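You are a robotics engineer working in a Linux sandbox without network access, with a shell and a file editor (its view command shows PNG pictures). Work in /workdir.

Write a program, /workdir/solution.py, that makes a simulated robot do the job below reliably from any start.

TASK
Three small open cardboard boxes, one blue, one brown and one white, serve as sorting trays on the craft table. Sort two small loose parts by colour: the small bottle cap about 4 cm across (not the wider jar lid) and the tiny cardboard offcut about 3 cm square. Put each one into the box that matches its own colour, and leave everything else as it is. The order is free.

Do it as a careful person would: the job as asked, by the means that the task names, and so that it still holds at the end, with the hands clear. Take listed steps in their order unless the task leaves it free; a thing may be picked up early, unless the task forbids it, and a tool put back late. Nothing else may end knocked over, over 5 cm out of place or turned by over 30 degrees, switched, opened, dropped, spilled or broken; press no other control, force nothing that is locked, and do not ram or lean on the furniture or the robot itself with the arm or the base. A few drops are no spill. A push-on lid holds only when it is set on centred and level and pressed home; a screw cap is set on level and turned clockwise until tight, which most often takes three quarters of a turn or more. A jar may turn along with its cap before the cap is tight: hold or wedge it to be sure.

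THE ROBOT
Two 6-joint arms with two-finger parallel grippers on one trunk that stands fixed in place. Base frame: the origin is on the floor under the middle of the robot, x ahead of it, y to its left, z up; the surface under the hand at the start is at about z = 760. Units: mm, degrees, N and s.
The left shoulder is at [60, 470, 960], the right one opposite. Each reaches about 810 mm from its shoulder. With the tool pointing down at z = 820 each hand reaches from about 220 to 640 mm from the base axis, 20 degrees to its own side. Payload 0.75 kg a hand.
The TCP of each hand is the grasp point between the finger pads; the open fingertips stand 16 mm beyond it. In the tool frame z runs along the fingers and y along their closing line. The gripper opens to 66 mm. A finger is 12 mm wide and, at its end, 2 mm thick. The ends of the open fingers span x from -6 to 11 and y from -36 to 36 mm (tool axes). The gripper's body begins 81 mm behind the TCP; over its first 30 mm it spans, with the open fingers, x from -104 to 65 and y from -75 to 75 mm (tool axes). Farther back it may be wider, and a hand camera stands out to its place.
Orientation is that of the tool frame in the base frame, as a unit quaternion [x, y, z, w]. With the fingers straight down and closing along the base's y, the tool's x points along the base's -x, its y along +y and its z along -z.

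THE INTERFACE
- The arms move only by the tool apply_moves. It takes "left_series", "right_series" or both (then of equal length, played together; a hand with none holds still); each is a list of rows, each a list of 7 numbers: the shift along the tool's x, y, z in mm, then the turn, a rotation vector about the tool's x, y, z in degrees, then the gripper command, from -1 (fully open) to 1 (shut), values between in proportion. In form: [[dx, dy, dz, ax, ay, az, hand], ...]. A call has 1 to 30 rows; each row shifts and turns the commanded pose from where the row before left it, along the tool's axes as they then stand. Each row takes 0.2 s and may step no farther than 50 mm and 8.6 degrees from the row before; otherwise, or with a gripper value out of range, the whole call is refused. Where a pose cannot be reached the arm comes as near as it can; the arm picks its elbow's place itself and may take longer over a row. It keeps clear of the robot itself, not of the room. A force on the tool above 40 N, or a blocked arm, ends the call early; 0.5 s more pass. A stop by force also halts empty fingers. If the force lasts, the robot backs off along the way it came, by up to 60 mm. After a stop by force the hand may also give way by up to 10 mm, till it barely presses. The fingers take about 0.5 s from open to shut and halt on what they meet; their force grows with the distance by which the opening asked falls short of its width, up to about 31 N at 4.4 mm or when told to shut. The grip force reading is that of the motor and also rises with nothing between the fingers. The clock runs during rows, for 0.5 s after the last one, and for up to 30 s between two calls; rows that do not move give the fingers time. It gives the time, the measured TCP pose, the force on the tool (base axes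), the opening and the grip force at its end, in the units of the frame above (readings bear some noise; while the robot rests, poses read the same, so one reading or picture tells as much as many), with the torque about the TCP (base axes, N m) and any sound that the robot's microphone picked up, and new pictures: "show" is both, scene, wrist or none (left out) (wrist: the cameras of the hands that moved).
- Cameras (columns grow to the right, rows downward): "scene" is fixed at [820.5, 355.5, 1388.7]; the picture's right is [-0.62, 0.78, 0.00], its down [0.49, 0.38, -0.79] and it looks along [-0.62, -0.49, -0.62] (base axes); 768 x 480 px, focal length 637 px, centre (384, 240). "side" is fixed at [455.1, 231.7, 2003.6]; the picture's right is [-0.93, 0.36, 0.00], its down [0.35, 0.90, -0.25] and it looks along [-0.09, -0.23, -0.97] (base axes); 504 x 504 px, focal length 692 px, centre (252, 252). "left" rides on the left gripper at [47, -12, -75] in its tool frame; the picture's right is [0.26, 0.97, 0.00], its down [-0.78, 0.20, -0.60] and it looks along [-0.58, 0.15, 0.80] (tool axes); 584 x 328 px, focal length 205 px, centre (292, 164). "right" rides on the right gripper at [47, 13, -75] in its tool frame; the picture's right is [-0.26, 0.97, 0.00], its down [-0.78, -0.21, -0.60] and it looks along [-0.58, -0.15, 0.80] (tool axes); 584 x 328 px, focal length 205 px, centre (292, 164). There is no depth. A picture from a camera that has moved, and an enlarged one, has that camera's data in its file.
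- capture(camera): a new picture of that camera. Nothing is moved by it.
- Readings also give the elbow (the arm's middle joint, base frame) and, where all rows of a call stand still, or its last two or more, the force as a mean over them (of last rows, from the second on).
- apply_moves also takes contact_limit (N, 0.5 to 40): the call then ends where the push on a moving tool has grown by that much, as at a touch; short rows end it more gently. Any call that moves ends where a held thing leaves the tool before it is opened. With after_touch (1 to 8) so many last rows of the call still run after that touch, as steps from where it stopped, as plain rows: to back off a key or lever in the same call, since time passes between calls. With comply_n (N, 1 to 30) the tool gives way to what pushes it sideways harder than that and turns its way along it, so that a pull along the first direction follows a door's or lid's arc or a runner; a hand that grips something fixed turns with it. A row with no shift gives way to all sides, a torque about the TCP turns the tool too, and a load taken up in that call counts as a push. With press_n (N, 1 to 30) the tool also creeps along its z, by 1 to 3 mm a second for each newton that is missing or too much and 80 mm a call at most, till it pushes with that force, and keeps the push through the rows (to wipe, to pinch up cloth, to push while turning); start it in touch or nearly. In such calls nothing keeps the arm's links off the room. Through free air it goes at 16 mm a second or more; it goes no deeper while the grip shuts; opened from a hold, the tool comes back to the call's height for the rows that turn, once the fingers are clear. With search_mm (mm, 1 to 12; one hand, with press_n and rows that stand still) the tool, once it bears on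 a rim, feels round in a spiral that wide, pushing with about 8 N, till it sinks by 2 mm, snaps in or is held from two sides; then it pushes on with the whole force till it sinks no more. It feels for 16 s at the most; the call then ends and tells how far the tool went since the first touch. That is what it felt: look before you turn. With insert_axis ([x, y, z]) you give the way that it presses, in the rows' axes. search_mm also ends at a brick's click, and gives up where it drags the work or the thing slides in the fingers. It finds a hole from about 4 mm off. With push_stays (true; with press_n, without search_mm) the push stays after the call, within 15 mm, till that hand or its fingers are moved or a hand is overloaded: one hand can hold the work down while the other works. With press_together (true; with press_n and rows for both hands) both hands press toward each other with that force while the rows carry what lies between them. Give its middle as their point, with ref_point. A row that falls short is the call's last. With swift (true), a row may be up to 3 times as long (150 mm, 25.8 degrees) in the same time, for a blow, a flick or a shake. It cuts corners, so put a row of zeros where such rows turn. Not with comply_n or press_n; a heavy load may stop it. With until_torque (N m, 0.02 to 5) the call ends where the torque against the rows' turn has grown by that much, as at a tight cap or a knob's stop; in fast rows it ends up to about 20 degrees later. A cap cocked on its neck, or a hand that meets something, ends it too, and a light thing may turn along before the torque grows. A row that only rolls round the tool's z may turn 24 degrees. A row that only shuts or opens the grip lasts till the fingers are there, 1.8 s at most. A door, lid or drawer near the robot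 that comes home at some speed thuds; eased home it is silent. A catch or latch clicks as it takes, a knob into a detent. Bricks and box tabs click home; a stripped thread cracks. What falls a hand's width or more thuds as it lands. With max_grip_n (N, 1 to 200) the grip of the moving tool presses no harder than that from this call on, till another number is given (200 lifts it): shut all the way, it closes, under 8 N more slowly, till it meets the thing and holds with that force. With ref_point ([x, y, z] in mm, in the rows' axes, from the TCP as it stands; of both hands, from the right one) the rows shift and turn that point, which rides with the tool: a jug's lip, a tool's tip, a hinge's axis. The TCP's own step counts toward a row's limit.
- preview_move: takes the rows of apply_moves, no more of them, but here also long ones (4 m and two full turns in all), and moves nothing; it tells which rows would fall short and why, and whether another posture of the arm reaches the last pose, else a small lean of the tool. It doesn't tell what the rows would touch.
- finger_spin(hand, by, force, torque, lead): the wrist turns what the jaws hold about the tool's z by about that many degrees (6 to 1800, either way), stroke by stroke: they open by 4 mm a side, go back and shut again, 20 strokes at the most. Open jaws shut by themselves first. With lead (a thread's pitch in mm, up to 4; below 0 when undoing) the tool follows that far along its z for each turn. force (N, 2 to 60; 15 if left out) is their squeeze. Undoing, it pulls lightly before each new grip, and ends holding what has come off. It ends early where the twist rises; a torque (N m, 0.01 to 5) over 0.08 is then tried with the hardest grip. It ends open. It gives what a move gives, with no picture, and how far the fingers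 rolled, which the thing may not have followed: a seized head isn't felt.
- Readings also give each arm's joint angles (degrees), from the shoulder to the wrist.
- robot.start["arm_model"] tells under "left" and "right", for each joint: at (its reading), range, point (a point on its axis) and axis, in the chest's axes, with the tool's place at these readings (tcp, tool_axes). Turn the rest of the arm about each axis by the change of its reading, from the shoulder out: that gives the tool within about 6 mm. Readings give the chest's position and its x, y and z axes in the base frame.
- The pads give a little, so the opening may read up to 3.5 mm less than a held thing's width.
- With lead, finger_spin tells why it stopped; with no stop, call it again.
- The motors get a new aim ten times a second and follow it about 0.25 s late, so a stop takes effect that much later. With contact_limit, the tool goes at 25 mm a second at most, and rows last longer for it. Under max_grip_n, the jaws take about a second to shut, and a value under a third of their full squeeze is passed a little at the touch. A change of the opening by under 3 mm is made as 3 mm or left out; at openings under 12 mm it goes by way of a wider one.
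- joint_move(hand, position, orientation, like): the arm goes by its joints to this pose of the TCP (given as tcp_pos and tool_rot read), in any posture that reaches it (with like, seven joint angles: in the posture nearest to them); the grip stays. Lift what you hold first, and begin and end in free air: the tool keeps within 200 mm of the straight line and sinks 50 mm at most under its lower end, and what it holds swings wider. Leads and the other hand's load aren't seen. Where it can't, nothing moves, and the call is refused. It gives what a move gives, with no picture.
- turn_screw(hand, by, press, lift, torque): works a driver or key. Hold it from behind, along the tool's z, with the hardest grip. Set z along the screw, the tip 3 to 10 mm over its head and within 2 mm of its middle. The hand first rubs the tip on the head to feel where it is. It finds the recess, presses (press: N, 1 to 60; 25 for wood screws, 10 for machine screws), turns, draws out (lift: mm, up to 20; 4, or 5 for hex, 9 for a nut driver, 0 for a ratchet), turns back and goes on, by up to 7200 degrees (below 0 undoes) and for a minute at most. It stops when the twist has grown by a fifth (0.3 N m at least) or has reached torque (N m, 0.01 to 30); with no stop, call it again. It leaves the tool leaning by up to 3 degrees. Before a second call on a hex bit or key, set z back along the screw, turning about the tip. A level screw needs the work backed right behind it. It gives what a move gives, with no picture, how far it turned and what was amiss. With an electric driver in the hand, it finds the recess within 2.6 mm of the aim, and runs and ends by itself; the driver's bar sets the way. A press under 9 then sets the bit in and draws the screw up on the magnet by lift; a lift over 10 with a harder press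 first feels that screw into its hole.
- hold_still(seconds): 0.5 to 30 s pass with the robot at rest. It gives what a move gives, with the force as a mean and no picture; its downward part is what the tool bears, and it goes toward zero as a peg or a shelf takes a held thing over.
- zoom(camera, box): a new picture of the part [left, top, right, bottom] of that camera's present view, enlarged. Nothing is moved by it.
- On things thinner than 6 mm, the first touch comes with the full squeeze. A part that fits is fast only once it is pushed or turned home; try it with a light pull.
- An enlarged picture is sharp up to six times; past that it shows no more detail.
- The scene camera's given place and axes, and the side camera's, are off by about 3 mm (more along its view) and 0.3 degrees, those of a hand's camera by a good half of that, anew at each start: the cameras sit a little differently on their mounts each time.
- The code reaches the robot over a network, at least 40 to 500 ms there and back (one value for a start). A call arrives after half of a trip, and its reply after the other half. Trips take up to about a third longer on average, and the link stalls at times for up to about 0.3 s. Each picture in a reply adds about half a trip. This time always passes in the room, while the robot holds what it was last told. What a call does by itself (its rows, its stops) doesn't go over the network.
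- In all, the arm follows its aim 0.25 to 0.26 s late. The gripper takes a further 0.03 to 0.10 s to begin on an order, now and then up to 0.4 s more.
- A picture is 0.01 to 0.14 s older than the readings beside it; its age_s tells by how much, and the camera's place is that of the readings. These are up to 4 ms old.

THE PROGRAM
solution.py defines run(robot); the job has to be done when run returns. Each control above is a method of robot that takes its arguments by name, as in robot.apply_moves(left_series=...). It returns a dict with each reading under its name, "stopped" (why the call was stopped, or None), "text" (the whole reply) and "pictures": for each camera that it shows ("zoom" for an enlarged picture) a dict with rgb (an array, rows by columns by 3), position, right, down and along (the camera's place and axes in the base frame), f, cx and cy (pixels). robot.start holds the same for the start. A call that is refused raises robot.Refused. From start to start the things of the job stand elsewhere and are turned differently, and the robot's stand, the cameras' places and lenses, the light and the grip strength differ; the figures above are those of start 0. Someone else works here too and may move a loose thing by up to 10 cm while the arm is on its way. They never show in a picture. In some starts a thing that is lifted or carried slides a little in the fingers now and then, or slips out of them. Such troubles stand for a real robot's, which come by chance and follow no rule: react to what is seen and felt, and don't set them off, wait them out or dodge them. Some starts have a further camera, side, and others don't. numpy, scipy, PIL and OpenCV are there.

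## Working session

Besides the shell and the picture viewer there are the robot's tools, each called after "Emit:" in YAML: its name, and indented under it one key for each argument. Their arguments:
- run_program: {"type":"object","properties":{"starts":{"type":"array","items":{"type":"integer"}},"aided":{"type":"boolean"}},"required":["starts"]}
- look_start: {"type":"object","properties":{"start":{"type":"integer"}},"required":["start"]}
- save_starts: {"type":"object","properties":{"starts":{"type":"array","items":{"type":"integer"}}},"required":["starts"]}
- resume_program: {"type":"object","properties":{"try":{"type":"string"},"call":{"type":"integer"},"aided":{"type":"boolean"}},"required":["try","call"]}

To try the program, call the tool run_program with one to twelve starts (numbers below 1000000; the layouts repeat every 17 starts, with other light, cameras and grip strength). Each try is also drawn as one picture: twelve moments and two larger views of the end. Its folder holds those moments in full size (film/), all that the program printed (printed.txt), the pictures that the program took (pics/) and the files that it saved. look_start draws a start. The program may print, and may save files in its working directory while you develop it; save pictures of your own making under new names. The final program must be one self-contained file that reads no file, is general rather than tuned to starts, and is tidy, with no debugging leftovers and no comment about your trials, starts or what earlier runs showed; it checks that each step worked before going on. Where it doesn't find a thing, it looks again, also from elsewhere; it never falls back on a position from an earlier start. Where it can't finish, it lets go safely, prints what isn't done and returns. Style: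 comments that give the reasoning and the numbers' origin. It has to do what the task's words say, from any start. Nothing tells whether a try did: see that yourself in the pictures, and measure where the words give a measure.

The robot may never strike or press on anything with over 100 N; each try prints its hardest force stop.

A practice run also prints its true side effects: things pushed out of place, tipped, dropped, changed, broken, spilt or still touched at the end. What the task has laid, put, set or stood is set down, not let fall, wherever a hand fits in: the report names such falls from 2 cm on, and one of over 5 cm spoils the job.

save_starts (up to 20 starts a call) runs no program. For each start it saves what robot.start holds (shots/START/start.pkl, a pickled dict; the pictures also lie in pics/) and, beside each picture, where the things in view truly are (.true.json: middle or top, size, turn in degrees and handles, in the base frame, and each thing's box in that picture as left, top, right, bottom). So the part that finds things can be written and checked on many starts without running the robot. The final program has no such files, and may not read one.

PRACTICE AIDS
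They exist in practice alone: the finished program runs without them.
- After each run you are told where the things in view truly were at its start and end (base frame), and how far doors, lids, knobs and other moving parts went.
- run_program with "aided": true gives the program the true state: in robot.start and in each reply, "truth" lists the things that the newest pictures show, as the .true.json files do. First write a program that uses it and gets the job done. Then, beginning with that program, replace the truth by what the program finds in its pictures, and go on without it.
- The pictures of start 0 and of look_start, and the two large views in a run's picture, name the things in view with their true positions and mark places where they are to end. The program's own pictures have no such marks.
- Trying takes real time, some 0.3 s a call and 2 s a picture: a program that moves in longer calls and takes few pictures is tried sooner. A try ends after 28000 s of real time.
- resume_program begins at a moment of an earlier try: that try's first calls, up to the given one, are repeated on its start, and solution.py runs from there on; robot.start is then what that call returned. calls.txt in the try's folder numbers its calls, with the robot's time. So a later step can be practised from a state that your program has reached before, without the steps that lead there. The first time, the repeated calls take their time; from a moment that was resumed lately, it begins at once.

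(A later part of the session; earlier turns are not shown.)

View /tmp/a.png

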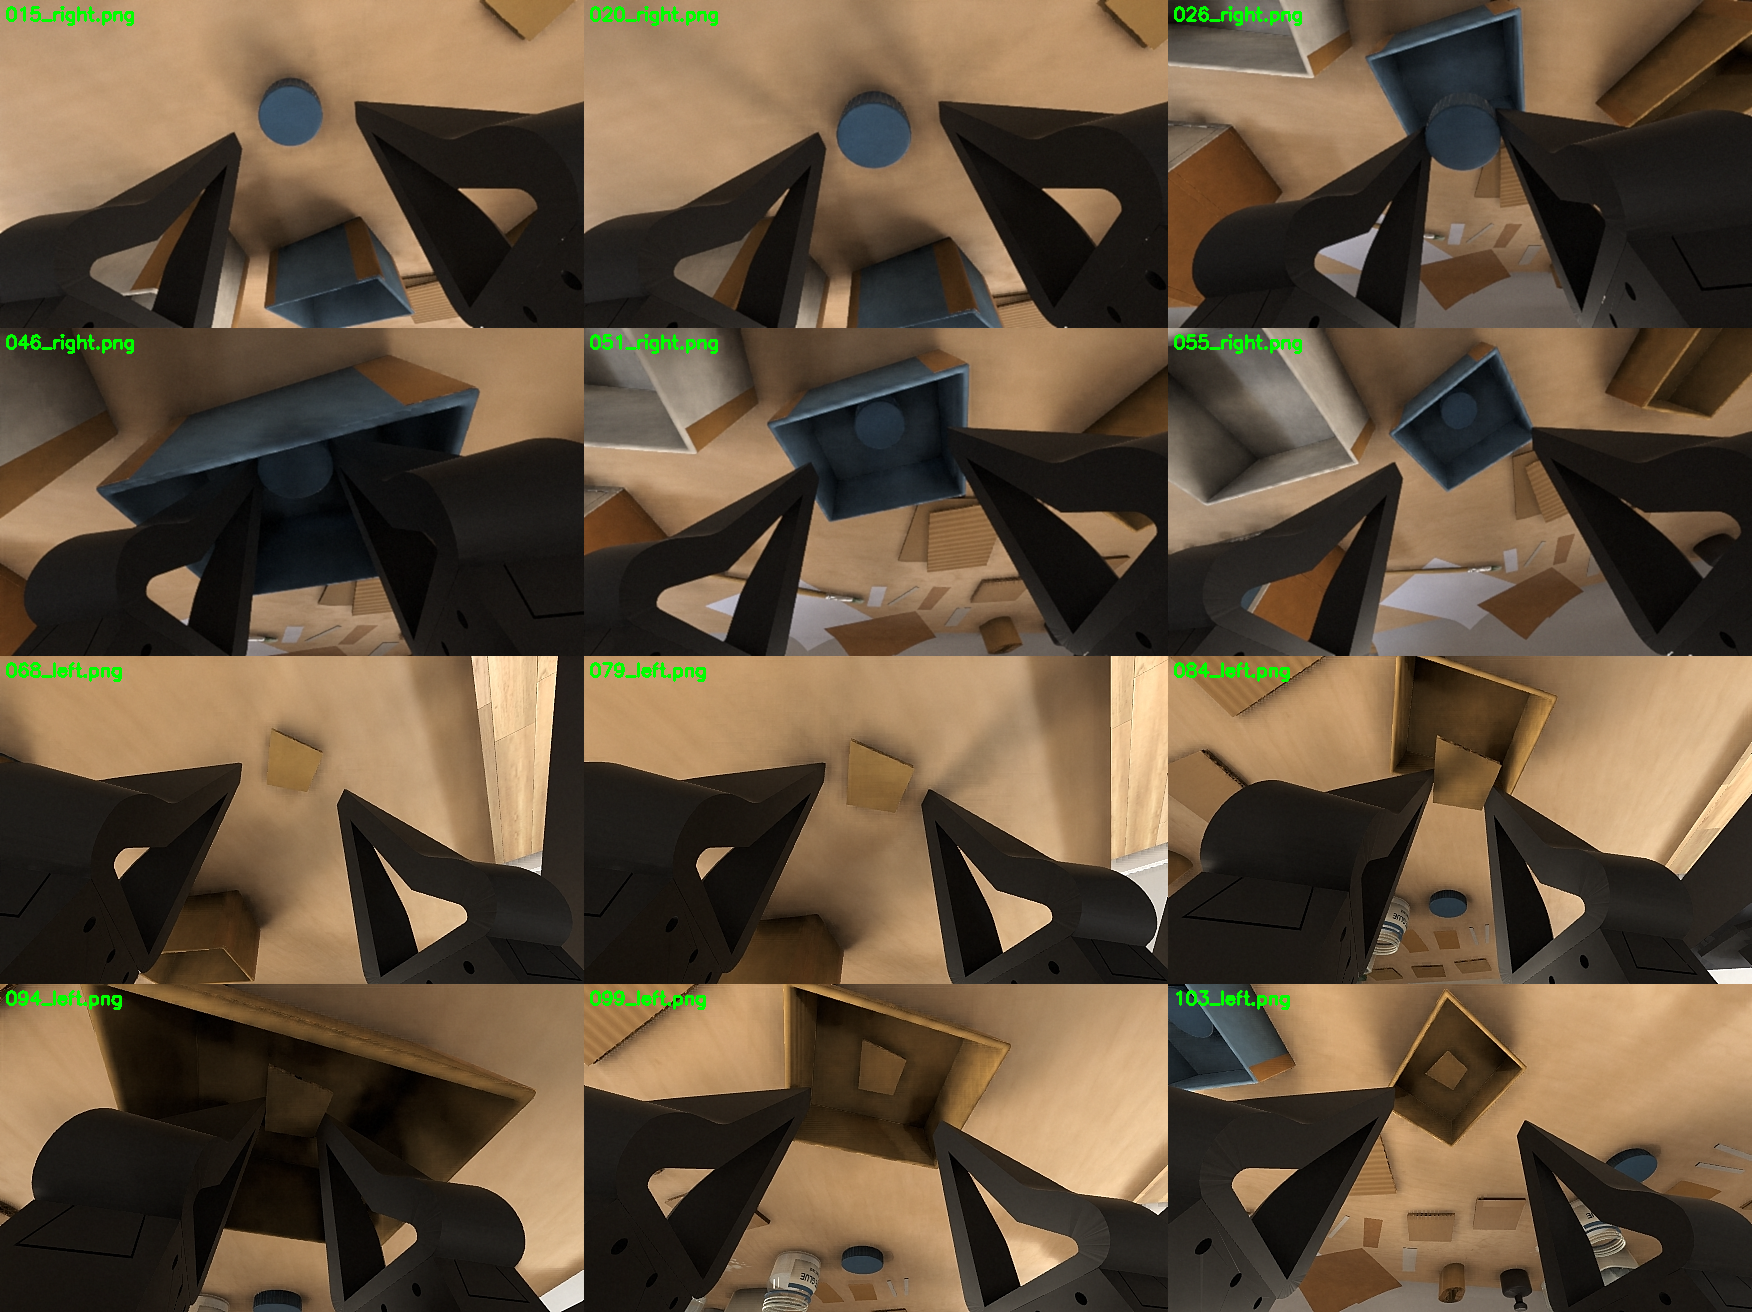

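Emit:
run_program:
  starts: [0,3,14,8,1,4]
  aided: true

```text
start 0: the program ran to its end; ended at 109 s after 63 calls; force stops 0; side effects: none; picture: runs/008_start0/film.png
truly, at the start (base frame, mm): lid middle [370.0, -150.0, 768.0], turned -90.0 degrees; blue cardboard box middle [543.0, -20.0, 785.0], turned -86.0 degrees; cardboard offcut middle [401.0, 4.0, 762.0], turned 73.0 degrees; brown cardboard box middle [496.0, 107.0, 785.0], turned -105.0 degrees; white cardboard box middle [470.0, -300.0, 795.0], turned -90.0 degrees
truly, at the end (base frame, mm): lid middle [370.0, -150.0, 768.0], turned -90.0 degrees; blue cardboard box middle [543.0, -20.0, 785.0], turned -86.0 degrees; cardboard offcut middle [493.0, 114.0, 766.0], turned -10.0 degrees; brown cardboard box middle [497.0, 109.0, 785.0], turned -105.0 degrees; white cardboard box middle [470.0, -300.0, 795.0], turned -90.0 degrees; narrow card strip middle [527.0, 474.0, 761.0], turned -94.0 degrees; lid middle [585.0, 335.0, 767.0], turned -90.0 degrees; narrow card strip middle [555.0, 480.0, 761.0], turned -87.0 degrees; blue cardboard drawer middle [657.0, -426.0, 852.0], slid to 0.0 (shut 0.0, open 82.0); yellow cardboard drawer middle [657.0, -515.0, 852.0], slid to 0.0 (shut 0.0, open 82.0)
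truly, parts that move: blue cardboard drawer slides from 0 (shut) to 82 (open) mm: 0 at the start, 0 to 0 on the way, 0 at the end; yellow cardboard drawer slides from 0 (shut) to 82 (open) mm: 0 at the start, 0 to 0 on the way, 0 at the end; white cardboard drawer slides from 0 (shut) to 82 (open) mm: 0 at the start, 0 to 0 on the way, 0 at the end
 [408.1   1.  768.2][69.6  0.9 -1.6]
  mv#44 l [406.1   3.3 865. ][69.6  0.9 -1.6] err [-0.6  0.4 -4.7][ 0.2 -0.3  0.5] lead [ 0.1 -2.2  0.  -0.2 -0.1  0.4] F [-1.7  2.9 -8.5] w28.7
plan_release left plan [499.4 108.2 771.8][-15.8   0.    0. ] o36 c0.1 0.1s
  mv#45 l [499.4 108.2 865. ][-15.8   0.    0. ] err [-1.6 -2.6 -1.5][-0.3  0.4 -0.3] lead [ 0.3 -0.   0.3  0.1 -0.2  0.2] F [-22.5  17.2  -2.6] w28.1
LOOK#46 [-0.1  4.5 -0.7] [ 3.4  0.4 10.9] ['box/br [499.5 108.4] 74.7 s0.36'] 0.9s
plan_release left plan [499.5 108.4 771.8][-15.3   0.    0. ] o36 c0.1 0.0s
  mv#47 l [499.5 108.4 825. ][-15.3   0.    0. ] err [1.5 0.1 0.2][-0.2 -0.1 -0. ] lead [ 0.2  0.3  0.7  0.3 -0.3 -0.4] F [ 4.3 -4.1  5.8] w28.1
  mv#48 l [499.5 108.4 790. ][-15.3   0.    0. ] err [ 0.5  2.1 -2.4][0.4 0.2 0.1] lead [-0.   0.3  0.5  0.3 -0.1 -0.2] F [ 0.3 -0.2  4.3] w28.1
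  mv#49 l [499.5 108.4 790. ][-15.3   0.    0. ] err [ 0.4  1.  -0.2][-0.2  0.2  0.2] lead [-0.2 -1.6 -0.   0.2 -0.1 -0.1] F [-1.7  2.  -5.6] w28.1
  mv#50 l [499.5 108.4 778.8][-15.3   0.    0. ] err [ 0.3 -0.6 -0.2][-0.2 -0.1 -0. ] lead [-0.2  0.4  0.5  0.2 -0.2 -0.3] F [ 3.5 -0.8  4.3] w28.1
  mv#51 l [499.5 108.4 776.1][-15.4  -0.1  -0. ] err [ 0.3 -0.9 -0.1][ 0.  -0.  -0.1] lead [-0.2  0.3  0.7  0.3 -0.3 -0.3] F [ 6.2 -4.6  5.2] w28.1
  mv#52 l [499.5 108.4 773.5][-15.4  -0.1  -0.2] err [ 0.4 -0.9  1.4][-0.1 -0.2 -0.1] lead [-0.1  0.4  0.7  0.3 -0.1 -0.4] F [10.1 -6.4  6.9] w28.1
  mv#53 l [499.5 108.4 772.4][-15.5  -0.3  -0.2] err [ 0.6 -1.1  2.2][ 0.  -0.1 -0.1] lead [-0.1  0.5  1.   0.3 -0.4 -0.4] F [ 13.5 -11.   11.4] w28.1
LOWER True [500.  107.2 774.8][-15.5  -0.5  -0.3]
LOOK#55 [-0.1  4.5 -0.7] [ 3.4  0.4 10.9] [] 0.7s
OPEN 35.7 36.1
  mv#57 l [499.8 107.5 825. ][-15.6  -0.5  -0.1] err [-0.6 -0.  -5.9][0.1 0.5 0.2] lead [-0.1 -2.3  0.1  0.1  0.1 -0.1] F [-2.6  1.3 -8. ] w36.1
OPEN 66.0 65.9
LOOK#59 [-0.2  5.1 -0.8] [ 0.1 -1.9  9. ] ['box/br [501.7 109.9] 75.0 s0.32'] 0.7s
  mv#60 l [496.3 104.7 865. ][-15.5   0.5  -0.3] err [-0.3 -0.7  2.4][0. 0. 0.] lead [ 0.  -2.3  0.1  0.2 -0.2  0.2] F [-2.6  1.3 -8.5] w65.9
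  mv#61 l [484.5 108.4 885. ][ 0.  0. -0.] err [ 0.6 -0.4  3.5][ 0.  -0.3 -0.2] lead [-0.1 -2.   0.5  0.2 -0.3 -0.1] F [ 21.4 -18.7  -0.2] w65.9
LOOK#62 [-0.2  4.7 -0.6] [4.2 0.4 7.2] ['box/bl [543.2 -21.6] 94.5 s0.44', 'box/br [499.1 108.8] 74.7 s0.50'] 0.6s
  mv#63 l [ 300.  370. 1050.][0. 0. 0.] err [-4.4 -0.7  5.4][ 0.2 -1.2 -1.5] lead [-0.1  0.  -0.2  0.7  0.6 -0. ] F [ 9.  -4.4  3.6] w65.9

start 3: the program ran to its end; ended at 91 s after 50 calls; force stops 0; side effects: none; picture: runs/008_start3/film.png
truly, at the start (base frame, mm): lid middle [320.0, -100.0, 768.0], turned -90.0 degrees; blue cardboard box middle [457.0, -98.0, 785.0], turned -67.0 degrees; cardboard offcut middle [344.0, 115.0, 762.0], turned 32.0 degrees; brown cardboard box middle [425.0, 101.0, 785.0], turned -103.0 degrees; white cardboard box middle [420.0, -250.0, 795.0], turned -90.0 degrees; blue cardboard drawer middle [607.0, -376.0, 852.0], slid to 0.0 (shut 0.0, open 82.0); white cardboard drawer middle [607.0, -376.0, 787.0], slid to 0.0 (shut 0.0, open 82.0); smooth cardboard piece middle [604.0, -9.0, 762.0], turned 179.0 degrees; ribbed cardboard piece middle [612.0, 17.0, 766.0], turned -165.0 degrees; cardboard drawer organiser middle [615.0, -465.0, 829.0], turned -90.0 degrees; green cardboard drawer middle [607.0, -465.0, 787.0], slid to 0.0 (shut 0.0, open 82.0)
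truly, at the end (base frame, mm): lid middle [456.0, -105.0, 772.0], turned -66.0 degrees; blue cardboard box middle [456.0, -99.0, 785.0], turned -67.0 degrees; cardboard offcut middle [344.0, 115.0, 762.0], turned 32.0 degrees; brown cardboard box middle [425.0, 101.0, 785.0], turned -103.0 degrees; white cardboard box middle [420.0, -250.0, 795.0], turned -90.0 degrees; lid middle [535.0, 385.0, 767.0], turned -90.0 degrees; blue cardboard drawer middle [607.0, -376.0, 852.0], slid to 0.0 (shut 0.0, open 82.0); narrow card strip middle [477.0, 524.0, 761.0], turned -94.0 degrees; yellow cardboard drawer middle [607.0, -465.0, 852.0], slid to 0.0 (shut 0.0, open 82.0); narrow card strip middle [505.0, 530.0, 761.0], turned -87.0 degrees; cardboard drawer organiser middle [615.0, -465.0, 829.0], turned -90.0 degrees; white cardboard drawer middle [607.0, -376.0, 787.0], slid to 0.0 (shut 0.0, open 82.0); red cardboard drawer middle [607.0, -555.0, 852.0], slid to 0.0 (shut 0.0, open 82.0); green cardboard drawer middle [607.0, -465.0, 787.0], slid to 0.0 (shut 0.0, open 82.0); gummed tape strip middle [565.0, 535.0, 761.0], its own corners [[543.0, 581.0, 763.0], [539.0, 491.0, 763.0], [587.0, 489.0, 763.0], [591.0, 579.0, 763.0]], 100% lying open; glue jar middle [640.0, 385.0, 794.0], turned -90.0 degrees
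truly, parts that move: blue cardboard drawer slides from 0 (shut) to 82 (open) mm: 0 at the start, 0 to 0 on the way, 0 at the end; white cardboard drawer slides from 0 (shut) to 82 (open) mm: 0 at the start, 0 to 0 on the way, 0 at the end; green cardboard drawer slides from 0 (shut) to 82 (open) mm: 0 at the start, 0 to 0 on the way, 0 at the end; red cardboard drawer slides from 0 (shut) to 82 (open) mm: 0 at the start, 0 to 0 on the way, 0 at the end; yellow cardboard drawer slides from 0 (shut) to 82 (open) mm: 0 at the start, 0 to 0 on the way, 0 at the end
0.1] lead [ 0.1  0.4  0.8 -0.  -0.4  0.2] F [6.7 7.3 5.9] w33.2
  mv#34 r [ 457.5 -103.   765. ][23.6 -0.4 -4. ] err [ 0.7 -0.   2.5][-0.1 -0.3  0.1] lead [ 0.1 -1.2  0.7 -0.  -0.3  0.1] F [18.1 17.2 -2.3] w33.2
LOWER True [ 459.5 -101.1  767.9][23.5 -1.  -3.8]
LOOK#36 [ 0.3  1.9 -7.1] [7.5 3.3 1.4] [] 0.5s
OPEN 40.2 40.2
  mv#38 r [457.3 -97.9 825. ][23.5 -1.  -3.8] err [ 0.1 -3.  -4.1][-0.2  0.4 -0.6] lead [ 0.  -1.8 -0.5  0.4  0.2 -0.4] F [-1.  -1.4 -8.9] w40.2
OPEN 66.0 66.0
LOOK#40 [ 0.5  1.4 -7.1] [ 8.2  2.9 -2.6] ['box/bl [460.1 -96.8] 113.7 s0.61'] 0.5s
  mv#41 r [456.5 -97.2 865. ][23.5 -1.2 -4.3] err [-2.5  0.1 -2.2][-0.   0.4 -0.1] lead [-0.1 -1.9 -0.6  0.2  0.1 -0.4] F [-0.5 -1.8 -8.6] w66.0
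  mv#42 r [445.6 -97.1 885. ][0. 0. 0.] err [-0.1  0.8  0.1][ 0.   0.  -0.1] lead [-0.2 -2.   0.7  0.3 -0.4  0.1] F [19.6 20.6  1.3] w66.0
LOOK#43 [ 1.1  1.4 -7.2] [ 6.6 -1.5 -2.9] ['box/bl [458.6 -97.6] 113.3 s0.79', 'box/wh [ 421.7 -249.3] 89.9 s0.54'] 0.9s
  mv#44 r [ 300. -370. 1050.][0. 0. 0.] err [-5.7 -1.1  4.6][-0.4 -1.   0.9] lead [-0.  -0.1 -0.1 -0.3  0.2 -0.3] F [10.7  6.2  5.3] w66.0
search_part view cap/bl [523.5 376.8] 0.0 s0.23 0.2s
search_part view off/br [349.5 111. ] 27.0 s0.21 2.5s
SURVEY ['box/bl [ 457.1 -100.7] 113.1 s0.75', 'box/br [427.2  98.3] 77.1 s0.78', 'box/wh [ 421.  -250.7] 89.6 s0.96', 'off/br [349.5 111. ] 27.0 s0.21', 'cap/bl [523.5 376.8] 0.0 s0.23'] 7.6s
plan_grasp left plan [349.5 111.  760. ][ 27. -24.   0.] o52 c3.9 0.1s
plan_release left plan [427.2  98.3 769. ][-12.9   0.    0. ] o36 c0.1 0.0s
plan_grasp right plan [349.5 111.  760. ][ 27. -24.   0.] o52 c3.9 0.0s
plan_release right plan [433.2  86.3 767.5][ 77.1 -24.   -8. ] o36 c32.6 1.0s
  mv#46 l [412.2  98.3 940. ][ 0.  0. -0.] err [-1.6 -1.1  1.2][-0.5 -0.2  0.6] lead [-0.2  0.3  0.2  0.2 -0.4 -0.5] F [-15.9  19.6  -7.1] w66.0
LOOK#47 [-2.9  1.6 -2.2] [11.6 16.1  5.8] ['box/bl [457.  -97.8] 112.6 s0.36', 'box/br [426.5  94.3] 77.4 s0.68'] 1.2s
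plan_grasp left plan [349.5 111.  760. ][ 27. -24.   0.] o52 c3.9 0.1s
  mv#48 l [307.8  89.8 865. ][ 27. -24.   0.] err [ 0.7 -1.3  4.4][ 0.4 -0.2 -0.6] lead [-0.2  0.8 -0.1  0.  -0.  -0.3] F [-1.2  6.6  2. ] w66.0
LOOK#49 [-2.6  0.9 -2.4] [15.9 16.5  7. ] ['box/br [423.6  94.1] 78.1 s0.41'] 0.5s
search_part view off/br [345.  115.8] 30.0 s0.36 0.1s
the offcut is not where it was seen
  mv#50 l [ 300.  370. 1050.][0. 0. 0.] err [-1.1 -1.   1.9][ 0.2 -0.1 -1.1] lead [-0.3 -0.9 -0.4  0.6  0.4 -0.1] F [-0.9 -1.9 -9.6] w66.0

start 14: the program ran to its end; ended at 179 s after 91 calls; force stops 0; side effects: none; picture: runs/008_start14/film.png
truly, at the start (base frame, mm): lid middle [420.0, -100.0, 768.0], turned -90.0 degrees; blue cardboard box middle [520.0, -37.0, 785.0], turned 14.0 degrees; cardboard offcut middle [373.0, 104.0, 762.0], turned -117.0 degrees; brown cardboard box middle [458.0, 96.0, 785.0], turned -13.0 degrees; white cardboard box middle [520.0, -250.0, 795.0], turned -90.0 degrees; lid middle [635.0, 385.0, 767.0], turned -90.0 degrees; blue cardboard drawer middle [707.0, -376.0, 852.0], slid to 0.0 (shut 0.0, open 82.0); ribbed cardboard piece middle [712.0, 17.0, 766.0], turned -165.0 degrees; smooth cardboard piece middle [704.0, -9.0, 762.0], turned 179.0 degrees; white cardboard drawer middle [707.0, -376.0, 787.0], slid to 0.0 (shut 0.0, open 82.0)
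truly, at the end (base frame, mm): lid middle [544.0, -39.0, 768.0], turned -179.0 degrees; blue cardboard box middle [539.0, -103.0, 785.0], turned 18.0 degrees; cardboard offcut middle [458.0, 93.0, 766.0], turned -15.0 degrees; brown cardboard box middle [458.0, 96.0, 785.0], turned -13.0 degrees; white cardboard box middle [520.0, -250.0, 795.0], turned -90.0 degrees; narrow card strip middle [577.0, 524.0, 761.0], turned -94.0 degrees
truly, parts that move: blue cardboard drawer slides from 0 (shut) to 82 (open) mm: 0 at the start, 0 to 0 on the way, 0 at the end; white cardboard drawer slides from 0 (shut) to 82 (open) mm: 0 at the start, 0 to 0 on the way, 0 at the end
 [-19.9  16.1  -2.9] w28.5
LOOK#71 [ 1.1 -2.7  1.1] [ 0.1 -2.4 -5.7] ['box/br [455.8  94.2] 167.1 s0.50'] 1.0s
plan_release left plan [455.8  94.2 763.2][77.1  0.   0. ] o36 c1.3 0.3s
  mv#72 l [455.8  94.2 825. ][77.1  0.   0. ] err [ 1.7  3.4 -0.9][ 0.7 -0.2  0.2] lead [-0.1  0.6  0.3 -0.2 -0.3 -0.1] F [ 2.8 -2.1  6. ] w28.5
  mv#73 l [455.8  94.2 825. ][77.1  0.   0. ] err [-0.9 -0.7 -1.1][ 0.2 -0.1  0. ] lead [ 0.   0.5 -0.4 -0.3 -0.2  0.5] F [-12.7  12.9   0.6] w28.5
  mv#74 l [455.8  94.2 790. ][77.1  0.   0. ] err [-2.  -1.2  0.7][-0.2  0.2  0.2] lead [ 0.1  0.7  0.3 -0.  -0.4  0.3] F [ 4.1 -4.1  5.1] w28.5
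  mv#75 l [455.8  94.2 790. ][77.1  0.   0. ] err [-1.1  0.3 -1.7][-0.  -0.3 -0. ] lead [ 0.3  0.6 -0.  -0.1 -0.2  0.1] F [ 5.5 -6.   4.2] w28.5
  mv#76 l [455.8  94.2 770.2][77.1  0.   0. ] err [-1.8  1.9 -2.8][ 0.4 -0.3  0.7] lead [ 0.3  0.3  0.4 -0.2 -0.7  0.5] F [-5.9  5.1  4.5] w28.5
  mv#77 l [455.8  94.2 770.2][77.1  0.   0. ] err [ 0.1  0.8 -2.8][0.3 0.  0.2] lead [ 0.1 -1.8  0.4 -0.  -0.6  0.5] F [ 8.8 -8.3 -4.8] w28.5
  mv#78 l [455.8  94.2 764.9][77.4  0.   0.2] err [ 0.7 -0.1 -0.4][-0.3  0.1 -0.2] lead [ 0.1  0.5 -0.4  0.  -0.3  0.1] F [-17.3  15.6   4.2] w28.5
  mv#79 l [455.8  94.2 762. ][77.   0.2  0.1] err [ 1.2 -0.9  1.1][-0.   0.3 -0.4] lead [0.  0.6 0.3 0.1 0.  0.1] F [ 8.1 -7.6  6.1] w28.5
  mv#80 l [455.7  94.3 760.7][77.   0.5 -0.3] err [ 1.5 -1.   2.4][-0.   0.1 -0.3] lead [ 0.  -1.5  0.8  0.  -0.4  0.1] F [ 17.7 -15.8  -1.2] w28.1
LOWER True [458.1  92.4 763.1][77.   0.6 -0.6]
LOOK#82 [ 1.1 -2.7  1.1] [ 0.1 -2.4 -5.7] [] 0.8s
OPEN 35.5 35.1
  mv#84 l [458.2  93.1 825. ][77.   0.4 -0.8] err [-2.1  2.5 -3.1][-0.1 -0.1  0.7] lead [-0.  -1.5 -0.9  0.   0.2 -0.1] F [-1.5  1.1 -8. ] w35.1
  mv#85 l [458.2  93.1 825. ][77.   0.4 -0.8] err [ 0.8 -0.2  2.9][-0.2 -0.2 -0.1] lead [-0.1 -1.5 -0.4  0.  -0.3 -0.2] F [ 2.4 -1.3 -4.9] w35.1
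OPEN 66.0 65.9
LOOK#87 [ 1.7 -3.   1.2] [-0.7 -2.7 -5.1] ['box/br [456.2  94.4] 166.8 s0.75'] 0.8s
  mv#88 l [458.5  91.9 865. ][76.9 -0.3 -1.2] err [-2.  -0.5 -4.3][ 0.2 -0.3  0.4] lead [ 0.1 -1.9 -0.3 -0.   0.1  0.2] F [-1.8  2.3 -8.5] w65.9
  mv#89 l [440.8  94.2 885. ][ 0.  0. -0.] err [-2.4  0.2  0.2][0.4 0.4 0.2] lead [-0.  -1.9  0.2 -0.1 -0.2  0.6] F [ 11.9 -10.4  -3. ] w65.9
LOOK#90 [ 1.6 -2.7  1.2] [ 1.  -4.  -3.7] ['box/br [455.2  95.2] 166.8 s0.86'] 0.6s
  mv#91 l [ 300.  370. 1050.][0. 0. 0.] err [-3.1  1.1  6.8][-0.5 -1.2 -0.7] lead [-0.1 -0.4  0.4  0.5 -0.   0. ] F [11.  -5.2  5.3] w65.9

start 8: the program ran to its end; ended at 166 s after 93 calls; force stops 0; side effects: none; picture: runs/008_start8/film.png
truly, at the start (base frame, mm): lid middle [420.0, -100.0, 768.0], turned -90.0 degrees; blue cardboard box middle [520.0, -84.0, 785.0], turned -77.0 degrees; cardboard offcut middle [325.0, 167.0, 762.0], turned 80.0 degrees; brown cardboard box middle [552.0, 54.0, 785.0], turned -149.0 degrees; white cardboard box middle [520.0, -250.0, 795.0], turned -90.0 degrees
truly, at the end (base frame, mm): lid middle [522.0, -83.0, 772.0], turned -77.0 degrees; blue cardboard box middle [520.0, -84.0, 785.0], turned -77.0 degrees; cardboard offcut middle [556.0, 51.0, 766.0], turned 34.0 degrees; brown cardboard box middle [552.0, 52.0, 785.0], turned -149.0 degrees; white cardboard box middle [520.0, -250.0, 795.0], turned -90.0 degrees
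truly, parts that move: blue cardboard drawer slides from 0 (shut) to 82 (open) mm: 0 at the start, 0 to 0 on the way, 0 at the end; white cardboard drawer slides from 0 (shut) to 82 (open) mm: 0 at the start, 0 to 0 on the way, 0 at the end; yellow cardboard drawer slides from 0 (shut) to 82 (open) mm: 0 at the start, 0 to 0 on the way, 0 at the end; green cardboard drawer slides from 0 (shut) to 82 (open) mm: 0 at the start, 0 to 0 on the way, 0 at the end
] 31.0 s0.54'] 0.6s
plan_release left plan [556.3  48.4 769.7][-59. -20.   4.] o35 c5.6 0.9s
  mv#74 l [542.4  63.5 825. ][-59. -20.   4.] err [-0.8  0.4 -0.7][ 0.1  0.3 -0.2] lead [-0.2  0.4 -0.2  0.5 -0.5 -0. ] F [-20.6  17.1   1.2] w28.1
  mv#75 l [551.2  53.9 790. ][-59. -20.   4.] err [ 0.2 -0.5 -0.5][-0.3 -0.2  0.3] lead [-0.2  0.5 -0.5  0.4 -0.1 -0.1] F [-16.6  15.2   2.9] w28.1
  mv#76 l [554.6  50.3 776.7][-59. -20.   4.] err [-0.4 -0.8 -0.6][-0.2  0.1 -0. ] lead [-0.1  0.3 -0.2  0.5 -0.  -0.3] F [-24.1  21.2   2.8] w28.1
  mv#77 l [555.4  49.4 773.6][-59.1 -19.9   4. ] err [-0.7 -0.5 -0.1][-0.   0.2 -0.1] lead [-0.   0.3  0.1  0.5 -0.4  0.1] F [-23.3  19.9   4.5] w28.1
  mv#78 l [556.1  48.7 770.9][-59.2 -19.7   3.9] err [ 0.1 -1.2  0.6][0. 0. 0.] lead [ 0.   0.2  0.3  0.5 -0.2  0.3] F [-25.5  21.1   4.9] w28.1
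  mv#79 l [556.5  48.2 769. ][-59.2 -19.7   3.9] err [-0.6 -0.4  0.4][-0.   0.1 -0.1] lead [ 0.1  0.4  0.6  0.5 -0.5  0.3] F [-21.7  18.6   6.4] w28.1
  mv#80 l [557.1  47.6 766.9][-59.2 -19.6   3.8] err [ 2.5 -1.8  2.7][-0.  -0.6  0.4] lead [ 0.1  0.4  0.1  0.3 -0.2  0.4] F [-25.8  20.3   4.9] w28.1
  mv#81 l [557.   47.7 767.2][-59.2 -20.2   4.2] err [ 2.2 -0.8  2.5][-0.2 -0.2  0.2] lead [ 0.1 -1.8  1.3  0.3 -0.7  0.2] F [ 25.3 -22.   -3.2] w28.1
LOWER True [559.3  46.7 769.3][-59.5 -20.8   4.4]
LOOK#83 [-1.1  1.4 -0.9] [2.1 3.3 1.7] [] 0.6s
OPEN 35.1 35.0
  mv#85 l [545.3  62.4 825. ][-59.3 -21.3   4.5] err [-2.3  1.6 -7.5][-0.6  0.7  0.1] lead [ 0.1 -1.9 -0.2  0.4  0.5 -0.1] F [ 23.  -20.1  -5. ] w35.2
  mv#86 l [545.3  62.4 825. ][-59.3 -21.3   4.5] err [-2.8  1.2 -5.1][-0.   0.7 -0.7] lead [ 0.1 -2.2 -0.4  0.3  0.1 -0.6] F [-2.6  1.9 -8.6] w35.2
  mv#87 l [545.3  62.4 825. ][-59.3 -21.3   4.5] err [ 0.5 -0.2  0.6][ 0.3 -0.2 -0.4] lead [-0.1 -2.2 -0.3  0.7 -0.3 -0.7] F [-0.6  0.  -7. ] w35.2
OPEN 66.0 66.0
LOOK#89 [-1.2  1.1 -0.8] [2.5 4.4 0.3] ['box/br [550.1  50.6] 30.9 s0.61'] 0.6s
  mv#90 l [537.   74.5 865. ][-58.6 -21.8   4.4] err [ 0.2 -0.9  1.8][-0.  -0.4  0.1] lead [-0.  -2.   0.1  0.6  0.7 -0.2] F [ 19.7 -18.4  -3.2] w66.0
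  mv#91 l [509.5  74.1 885. ][  0.  -15.2 -13. ] err [ 0.8  1.1 -5.8][-0.1  0.1  0.5] lead [-0.2 -2.1  0.4  0.3 -0.  -0.1] F [ 21.4 -18.6   0. ] w66.0
LOOK#92 [-0.6  1.4 -0.8] [ 1.5  5.1 -0.1] ['box/bl [518.2 -87.5] 102.7 s0.43', 'box/br [551.   49.6] 31.0 s0.91'] 0.7s
  mv#93 l [ 300.  370. 1050.][0. 0. 0.] err [-2.3  2.3  4.2][-0.1 -1.3 -1.2] lead [-0.6 -0.3 -0.4  0.8  0.9 -0.7] F [11.6 -5.5  5.6] w66.0

start 1: the program ran to its end; ended at 128 s after 67 calls; force stops 0; side effects: none; picture: runs/008_start1/film.png
truly, at the start (base frame, mm): lid middle [320.0, -100.0, 768.0], turned -90.0 degrees; blue cardboard box middle [537.0, -152.0, 785.0], turned 103.0 degrees; cardboard offcut middle [424.0, -25.0, 762.0], turned -99.0 degrees; brown cardboard box middle [433.0, 166.0, 785.0], turned -88.0 degrees; white cardboard box middle [420.0, -250.0, 795.0], turned -90.0 degrees; ribbed cardboard piece middle [612.0, 17.0, 766.0], turned -165.0 degrees; lid middle [535.0, 385.0, 767.0], turned -90.0 degrees; smooth cardboard piece middle [604.0, -9.0, 762.0], turned 179.0 degrees
truly, at the end (base frame, mm): lid middle [535.0, -153.0, 772.0], turned -78.0 degrees; blue cardboard box middle [537.0, -152.0, 785.0], turned 103.0 degrees; cardboard offcut middle [423.0, -23.0, 762.0], turned -102.0 degrees; brown cardboard box middle [433.0, 166.0, 785.0], turned -88.0 degrees; white cardboard box middle [420.0, -250.0, 795.0], turned -90.0 degrees; lid middle [535.0, 385.0, 767.0], turned -90.0 degrees; narrow card strip middle [477.0, 524.0, 761.0], turned -94.0 degrees; blue cardboard drawer middle [607.0, -375.0, 852.0], slid to 0.0 (shut 0.0, open 82.0); yellow cardboard drawer middle [607.0, -465.0, 852.0], slid to 0.0 (shut 0.0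, open 82.0); narrow card strip middle [505.0, 530.0, 761.0], turned -87.0 degrees; cardboard drawer organiser middle [615.0, -465.0, 829.0], turned -90.0 degrees; red cardboard drawer middle [607.0, -555.0, 852.0], slid to 0.0 (shut 0.0, open 82.0); white cardboard drawer middle [607.0, -375.0, 787.0], slid to 0.0 (shut 0.0, open 82.0); gummed tape strip middle [565.0, 535.0, 761.0], its own corners [[543.0, 581.0, 763.0], [539.0, 491.0, 763.0], [587.0, 489.0, 763.0], [591.0, 579.0, 763.0]], 100% lying open; green cardboard drawer middle [607.0, -465.0, 787.0], slid to 0.0 (shut 0.0, open 82.0); glue jar middle [640.0, 385.0, 794.0], turned -90.0 degrees
truly, parts that move: blue cardboard drawer slides from 0 (shut) to 82 (open) mm: 0 at the start, 0 to 0 on the way, 0 at the end; yellow cardboard drawer slides from 0 (shut) to 82 (open) mm: 0 at the start, 0 to 0 on the way, 0 at the end; white cardboard drawer slides from 0 (shut) to 82 (open) mm: 0 at the start, 0 to 0 on the way, 0 at the end; red cardboard drawer slides from 0 (shut) to 82 (open) mm: 0 at the start, 0 to 0 on the way, 0 at the end; green cardboard drawer slides from 0 (shut) to 82 (open) mm: 0 at the start, 0 to 0 on the way, 0 at the end
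52.5 52.0
  mv#49 l [405.8 -18.4 825. ][-12. -16.   0.] err [ 0.   0.4 -3.6][-0.4  0.1  0.3] lead [-0.1  0.1  0.8  0.2 -0.5 -0.4] F [-7.5 13.5  1.8] w52.0
  mv#50 l [405.8 -18.4 825. ][-12. -16.   0.] err [-1.1  2.8 -4.9][-0.1  0.6  0.7] lead [-0.1 -1.9  0.7  0.1 -0.3 -0.3] F [  8.3 -12.   -3.8] w52.0
  mv#51 l [405.8 -18.4 825. ][-12. -16.   0.] err [-1.5  2.1 -4.5][-0.3  0.5  0.5] lead [-0.1 -2.2  0.5 -0.2 -0.4 -0. ] F [ 10.9 -16.7  -5. ] w52.0
  mv#52 l [405.8 -18.4 825. ][-12. -16.   0.] err [ 0.8 -2.5  1.6][-0.  -0.3 -0.3] lead [-0.1 -2.4  0.3 -0.2 -0.4 -0.3] F [  8.9 -14.3  -6.1] w52.0
LOOK#53 [-1.2  0.4  3.3] [-4.5 -2.9  2.3] [] 0.7s
search_part view off/br [424. -23.] 81.0 s0.67 0.1s
  mv#54 l [417.  -21.5 785. ][-12. -16.   0.] err [-0.1 -1.5  0.6][ 0.3 -0.2 -0.5] lead [ 0.1  0.6 -0.4 -0.  -0.  -0. ] F [-8.8 12.5  4.3] w52.0
  mv#55 l [417.  -21.5 785. ][-12. -16.   0.] err [ 1.  -0.7 -0.2][0.1 0.  0.1] lead [ 0.1  0.2  0.4  0.2 -0.3  0.2] F [-14.4  23.    2.6] w52.0
LOOK#56 [-1.2  0.4  3.3] [-4.5 -2.9  2.3] [] 0.6s
search_part view off/br [424.8 -23. ] 78.0 s0.65 0.1s
  mv#57 l [422.2 -22.5 769. ][-12. -16.   0.] err [ 1.7 -0.8  2.6][-0.1 -0.2 -0.1] lead [ 0.1  0.5  0.1  0.2 -0.4 -0. ] F [-5.6  5.8  5.2] w52.0
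  mv#58 l [422.2 -22.5 769. ][-12. -16.   0.] err [ 1.1 -0.4  0.6][-0.2 -0.1 -0.1] lead [-0.   0.5  0.5  0.2 -0.4 -0.4] F [ 1.8 -4.   3. ] w52.0
  mv#59 l [422.7 -22.5 767.1][-12.2 -16.1  -0.1] err [ 0.4  0.1 -0.1][ 0.1 -0.  -0. ] lead [-0.1  0.4  0.6  0.2 -0.4 -0.4] F [ 2.5 -3.6  5.7] w52.0
  mv#60 l [423.5 -22.7 764.5][-12.1 -16.1  -0.1] err [ 0.9 -1.8  0.4][-0.1 -0.1 -0.1] lead [-0.   0.1  0.5  0.2 -0.6 -0.6] F [-14.5  22.2   4.7] w52.0
  mv#61 l [424.  -22.8 762.4][-12.2 -16.3  -0.2] err [ 0.9 -2.3  3.6][ 0.  -0.  -0.1] lead [-0.  -1.8  1.7  0.4 -1.5 -0.8] F [ 0.9 -1.6 -2.2] w52.0
LOWER True [425.7 -25.8 766.6][-12.  -16.5  -0.5]
LOOK#63 [-1.2  0.4  3.3] [-4.5 -2.9  2.3] [] 0.7s
SHUT 27.6 8.1 [426.  -26.2 766.3][-12.  -16.5  -0.4]
   STOP 65 stopped in row 3 (left hand): the held thing left the tool; the commanded pose is now the measured one
the left arm stopped in row 3 (left hand): the held thing left the tool; the commanded pose is now the measured one
  mv#66 l [396.7 -18.  865. ][-12.1 -16.1   0.1] err [ 0.7  0.8 -2.4][ 0.1 -0.2  0. ] lead [-0.2 -1.4 -0.3 -0.3  0.9  0.1] F [ 15.1 -24.4  -3.5] w0.0
  mv#67 l [ 300.  370. 1050.][0. 0. 0.] err [0.3 3.9 0.6][-0.1 -1.2 -1.5] lead [-1.6 -0.2 -1.4  0.8  1.5 -1.7] F [ 4.1 -3.9 -5.2] w0.0

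start 4: the program ran to its end; ended at 140 s after 72 calls; force stops 0; side effects: none; picture: runs/008_start4/film.png
truly, at the start (base frame, mm): lid middle [370.0, -150.0, 768.0], turned -90.0 degrees; blue cardboard box middle [478.0, -104.0, 785.0], turned -61.0 degrees; cardboard offcut middle [286.0, 120.0, 762.0], turned -58.0 degrees; brown cardboard box middle [458.0, 73.0, 785.0], turned 111.0 degrees; white cardboard box middle [470.0, -300.0, 795.0], turned -90.0 degrees; smooth cardboard piece middle [654.0, -59.0, 762.0], turned 179.0 degrees; ribbed cardboard piece middle [662.0, -33.0, 766.0], turned -165.0 degrees
truly, at the end (base frame, mm): lid middle [473.0, -103.0, 768.0], turned -59.0 degrees; blue cardboard box middle [403.0, -36.0, 785.0], turned -51.0 degrees; cardboard offcut middle [286.0, 120.0, 762.0], turned -58.0 degrees; brown cardboard box middle [458.0, 73.0, 785.0], turned 111.0 degrees; white cardboard box middle [470.0, -300.0, 795.0], turned -90.0 degrees; narrow card strip middle [527.0, 474.0, 761.0], turned -94.0 degrees; lid middle [585.0, 335.0, 767.0], turned -90.0 degrees; narrow card strip middle [555.0, 480.0, 761.0], turned -87.0 degrees; blue cardboard drawer middle [657.0, -426.0, 852.0], slid to 0.0 (shut 0.0, open 82.0); yellow cardboard drawer middle [657.0, -515.0, 852.0], slid to 0.0 (shut 0.0, open 82.0)
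truly, parts that move: yellow cardboard drawer slides from 0 (shut) to 82 (open) mm: 0 at the start, 0 to 0 on the way, 0 at the end; blue cardboard drawer slides from 0 (shut) to 82 (open) mm: 0 at the start, 0 to 0 on the way, 0 at the end; white cardboard drawer slides from 0 (shut) to 82 (open) mm: 0 at the start, 0 to 0 on the way, 0 at the end
62.5  74.  763.2][20.7  0.   0. ] o36 c1.1 0.1s
plan_grasp right plan [290.  120.2 760. ][ 30. -24.   0.] o52 c3.9 0.0s
plan_release right plan [483.5  71.  778.1][-69.3  20.   24. ] o36 c39.6 0.3s
  mv#54 l [432.5  88.8 940. ][ 0.  -5.7 -5.6] err [-1.5 -0.  -0.2][0.  0.1 0.2] lead [-0.2  0.5 -0.4  0.1  0.  -0.1] F [-14.5  15.4  -3.9] w65.9
LOOK#55 [-0.3  2.4  0.4] [5.1 4.9 4.4] ['box/bl [407.7 -36.8] 128.7 s0.38', 'box/br [462.2  75.1] 110.8 s0.79'] 0.8s
plan_grasp left plan [290.  120.2 760. ][30.  0.  0.] o52 c0.3 0.0s
  mv#56 l [290.  120.2 865. ][30.  0.  0.] err [-1.5  0.5  2.8][-0.2  0.1 -0.4] lead [-0.1 -0.8 -0.2 -0.2  0.  -0.3] F [ 6.4 -8.8 -3.3] w65.9
LOOK#57 [-0.3  2.4  0.4] [5.1 4.9 4.4] [] 0.6s
search_part view off/br [289.2 119.5] 30.0 s0.79 0.1s
plan_grasp left plan [289.2 119.5 760. ][30.  0.  0.] o52 c0.3 0.0s
OPEN 52.5 52.0
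  mv#59 l [289.2 119.5 825. ][30.  0.  0.] err [-0.2 -1.1  2.9][-0.1  0.3 -0.2] lead [-0.1  0.8  0.5  0.2 -0.4 -0.5] F [ 2.4 -3.3  5.7] w52.0
LOOK#60 [-0.3  2.4  0.4] [5.1 4.9 4.4] [] 0.6s
search_part view off/br [288.5 119.5] 27.0 s0.81 0.1s
  mv#61 l [288.5 119.5 785. ][30.  0.  0.] err [ 0.4 -0.3  0. ][ 0.2 -0.   0. ] lead [-0.1  0.7  0.7  0.2 -0.5 -0.3] F [ 2.6 -2.1  4.5] w52.0
LOOK#62 [-0.3  2.4  0.4] [5.1 4.9 4.4] [] 0.7s
search_part view off/br [288.5 119.5] 27.0 s0.82 0.1s
  mv#63 l [288.5 119.5 769. ][30.  0.  0.] err [-0.3  0.6  0.4][-0.1 -0.   0. ] lead [-0.1  0.8  0.5  0.1 -0.6 -0.3] F [ 2.7 -3.   4.3] w52.0
  mv#64 l [288.5 119.5 766.9][29.9 -0.   0. ] err [ 0.2 -0.5  0.7][0. 0. 0.] lead [-0.1  0.8 -0.2  0.1 -0.7 -0.3] F [-4.9  8.3  4.9] w52.0
  mv#65 l [288.5 119.5 765.1][29.9 -0.   0. ] err [ 0.2 -0.5 -0.7][0. 0. 0.] lead [-0.1  0.7  0.5  0.1 -0.7 -0.3] F [-3.3  5.2  4.2] w52.0
  mv#66 l [288.5 119.5 761.9][29.9 -0.   0. ] err [ 0.4 -1.1  1.2][0. 0. 0.] lead [-0.   0.7  0.8  0.1 -1.  -0.3] F [-0.3  0.4 10. ] w51.5
  mv#67 l [288.5 119.5 760.6][29.9 -0.   0. ] err [ 0.8 -1.6  2.5][ 0.  -0.1 -0.3] lead [ 0.   0.9  1.   0.1 -1.2 -0.2] F [ 3.3 -5.2 15.4] w52.6
LOWER True [289.2 118.  763.2][29.9 -0.1 -0.2]
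LOOK#69 [-0.3  2.4  0.4] [5.1 4.9 4.4] [] 0.8s
SHUT 38.6 4.7 [288.4 119.6 763.2][29.7 -0.1 -0.1]
the fingers missed the offcut
  mv#71 l [288.2 119.6 865. ][29.7 -0.1 -0.1] err [-1.3  0.3  1.7][-0.4  0.4 -0. ] lead [-0.1 -1.2 -0.4  0.2  0.  -0.5] F [ 0.3 -0.8 -8.6] w0.0
  mv#72 l [ 300.  370. 1050.][0. 0. 0.] err [-3.1  1.3  1.5][-0.1 -0.3 -1.1] lead [-0.7 -0.4 -1.   0.7  0.5 -0.7] F [-0.4 -2.3 -8.7] w0.0
```

```bash
cd /workdir && grep -v "mv#" runs/008_start0/printed.txt | cut -c1-220 | head -12; echo; grep -v "mv#" runs/008_start14/printed.txt | cut -c1-220 | head -34; echo; grep -v "mv#" runs/008_start4/printed.txt | cut -c1-220 | head -32
```

```text
search_part view cap/bl [ 369.  -151.8] 0.0 s0.78 0.0s
search_part view off/br [402.    3.2] 72.0 s0.77 1.5s
SURVEY ['box/bl [543.3 -21. ] 94.3 s0.94', 'box/br [496.9 107. ] 74.5 s0.69', 'box/wh [ 468.6 -302.9] 89.7 s0.91', 'cap/bl [ 369.  -151.8] 0.0 s0.78', 'off/br [402.    3.2] 72.0 s0.77'] 10.2s
plan_grasp left plan None o0 cinf 0.2s
plan_grasp right plan [ 369.  -151.8  764. ][0. 0. 0.] o58 c0.0 0.1s
plan_release right plan [546.3  -0.  774.7][  4.3 -20.   20. ] o41 c11.9 1.9s
LOOK#5 [ 0.5  3.4 -3.3] [ 3.9  0.5 13.5] ['box/bl [543.5 -21.9] 94.0 s1.00', 'box/br [496.3 107.9] 74.9 s0.36'] 1.2s
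plan_grasp right plan [ 369.  -151.8  764. ][0. 0. 0.] o58 c0.0 0.0s
LOOK#7 [ 0.5  3.4 -3.3] [ 3.9  0.5 13.5] [] 0.5s
search_part view cap/bl [ 374.8 -150.2] 0.0 s0.88 0.0s
plan_grasp right plan [ 374.8 -150.2  764. ][0. 0. 0.] o58 c0.0 0.0s
OPEN 58 58.0

search_part view cap/bl [417.2 -99.8] 0.0 s0.68 0.2s
search_part view off/br [368.2 104.5] 60.0 s0.64 0.5s
SURVEY ['box/bl [517.8 -36.8] 13.3 s0.72', 'box/br [455.8  95.6] 167.1 s0.75', 'box/wh [ 517.5 -249.5] 89.8 s1.00', 'cap/bl [417.2 -99.8] 0.0 s0.68', 'off/br [368.2 104.5] 60.0 s0.64'] 8.9s
plan_grasp left plan [417.2 -99.8 764. ][-40. -28.   0.] o58 c4.6 0.2s
plan_release left plan [520.8 -36.8 770.3][-76.7 -28.   12. ] o41 c45.2 1.2s
plan_grasp right plan [417.2 -99.8 764. ][0. 0. 0.] o58 c0.0 0.0s
plan_release right plan [529.8 -33.8 772. ][-76.7  12.   12. ] o41 c6.7 4.2s
LOOK#5 [ 0.7 -0.6 -1.4] [-3.2  1.5  3.4] ['box/bl [518.3 -36.1] 13.5 s0.93', 'box/wh [ 517.3 -250.4] 89.9 s0.53'] 1.3s
plan_grasp right plan [417.2 -99.8 764. ][0. 0. 0.] o58 c0.0 0.0s
LOOK#7 [ 0.6 -0.6 -1.4] [-3.1  1.9  2.5] ['box/bl [518.2 -36.4] 13.6 s0.39'] 0.8s
search_part view cap/bl [416.2 -99.5] 0.0 s0.81 0.0s
plan_grasp right plan [416.2 -99.5 764. ][0. 0. 0.] o58 c0.0 0.0s
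OPEN 58 58.1
LOOK#10 [ 0.6 -0.6 -1.4] [-3.1  1.9  2.5] [] 0.7s
search_part view cap/bl [ 416.5 -100. ] 0.0 s0.80 0.0s
LOOK#12 [ 0.6 -0.6 -1.4] [-3.1  1.9  2.5] [] 0.8s
search_part view cap/bl [ 416.8 -101.2] 0.0 s0.79 0.0s
LOWER False [ 417.6 -101.2  764.6][-0.   0.1  0.2]
LOOK#15 [ 0.6 -0.6 -1.4] [-3.1  1.9  2.5] [] 0.9s
SHUT 33.1 7.6 [ 417.  -102.   762.5][-0.   0.1  0.2]
plan_release right plan [539.2 -33.4 771.4][-76.4   4.   20. ] o40 c7.7 2.0s
LOOK#19 [ 0.6 -0.6 -1.3] [-2.3  0.8  1.2] ['box/wh [ 516.8 -249.6] 90.0 s0.50'] 1.2s
plan_release right plan [539.2 -33.4 771.4][-76.4   4.   20. ] o40 c7.7 2.0s
LOWER True [541.5 -31.8 770.1][-76.3   3.4  19.5]
LOOK#31 [ 0.6 -0.6 -1.3] [-2.3  0.8  1.2] [] 0.7s
OPEN 40.1 39.8
OPEN 66.0 65.5
LOOK#37 [ 0.6 -0.6 -1.2] [-1.9  0.7  1.2] ['box/wh [ 516.6 -249.6] 90.0 s0.39'] 0.6s
LOOK#41 [ 0.6 -0.6 -1.2] [-1.9  0.7  1.2] [] 0.6s
search_part view cap/bl [542.  -38.5] 0.0 s0.80 0.1s
search_part view off/br [368.2 104.5] 63.0 s0.63 0.5s
SURVEY ['box/bl [ 537.  -102.5] 17.9 s0.93', 'box/br [455.8  95.7] 167.1 s0.75', 'box/wh [ 517.6 -249.5] 89.7 s0.91', 'off/br [368.2 104.5] 63.0 s0.63', 'cap/bl [542.  -38.5] 0.0 s0.80'] 7.1s
plan_grasp left plan [368.2 104.5 760. ][-27.  -4.   0.] o52 c1.4 0.0s
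plan_release left plan [452.8 101.7 765.2][77.1  0.   4. ] o36 c1.2 1.0s

search_part view cap/bl [ 374.  -149.2] 0.0 s0.72 0.2s
search_part view off/br [290.  120.2] 30.0 s0.63 0.5s
SURVEY ['box/bl [ 482.5 -103.4] 119.2 s0.94', 'box/br [462.5  74. ] 110.7 s0.88', 'cap/bl [ 374.  -149.2] 0.0 s0.72', 'off/br [290.  120.2] 30.0 s0.63'] 12.7s
plan_grasp left plan None o0 cinf 0.2s
plan_grasp right plan [ 374.  -149.2  764. ][0. 0. 0.] o58 c0.0 0.0s
plan_release right plan [ 482.5 -103.4  767.2][29.2  0.   0. ] o41 c1.7 0.6s
LOOK#6 [ 1.6 -2.   1.2] [ 0.3  3.7 11. ] ['box/bl [ 479.3 -100. ] 121.1 s0.71'] 1.2s
plan_grasp right plan [ 374.  -149.2  764. ][0. 0. 0.] o58 c0.0 0.1s
LOOK#8 [ 1.5 -1.5  1.3] [-1.   3.5  6.4] ['box/bl [480.2 -99.9] 121.0 s0.46'] 0.9s
search_part view cap/bl [ 369.  -147.8] 0.0 s0.90 0.0s
plan_grasp right plan [ 369.  -147.8  764. ][0. 0. 0.] o58 c0.0 0.0s
OPEN 58 57.9
LOOK#11 [ 1.5 -1.5  1.3] [-1.   3.5  6.4] [] 0.8s
search_part view cap/bl [ 370.8 -150.2] 0.0 s0.88 0.0s
LOOK#16 [ 1.5 -1.5  1.3] [-1.   3.5  6.4] [] 0.9s
search_part view cap/bl [ 372.5 -151.5] 0.0 s0.87 0.0s
LOWER True [ 374.9 -149.3  767.6][ 0.2 -1.   0.9]
LOOK#23 [ 1.5 -1.5  1.3] [-1.   3.5  6.4] [] 0.6s
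SHUT 33.1 7.7 [ 375.3 -148.3  768.3][-0.  -1.3  1.2]
plan_release right plan [ 477.2 -102.9  771.9][31.  0.  0.] o40 c0.5 0.1s
LOOK#27 [ 1.5 -1.5  1.3] [-1.   3.5  6.4] [] 1.0s
plan_release right plan [ 477.2 -102.9  771.9][31.  0.  0.] o40 c0.5 0.0s
LOWER True [ 477.1 -102.4  768.2][30.9 -0.7 -0.1]
LOOK#43 [ 1.5 -1.5  1.3] [-1.   3.5  6.4] [] 0.7s
OPEN 40.1 39.7
OPEN 66.0 65.9
LOOK#48 [ 1.5 -1.5  1.3] [-1.   3.5  6.4] [] 0.6s
LOOK#51 [ 1.5 -1.5  1.3] [-1.   3.5  6.4] [] 0.6s
search_part view cap/bl [ 477.5 -102. ] 0.0 s0.67 0.1s
search_part view off/br [290.  120.2] 30.0 s0.64 0.5s
SURVEY ['box/bl [407.8 -35.4] 129.1 s0.91', 'box/br [462.5  74. ] 110.7 s0.84', 'off/br [290.  120.2] 30.0 s0.64', 'cap/bl [ 477.5 -102. ] 0.0 s0.67'] 8.2s
plan_grasp left plan [290.  120.2 760. ][30.  0.  0.] o52 c0.3 0.0s
```

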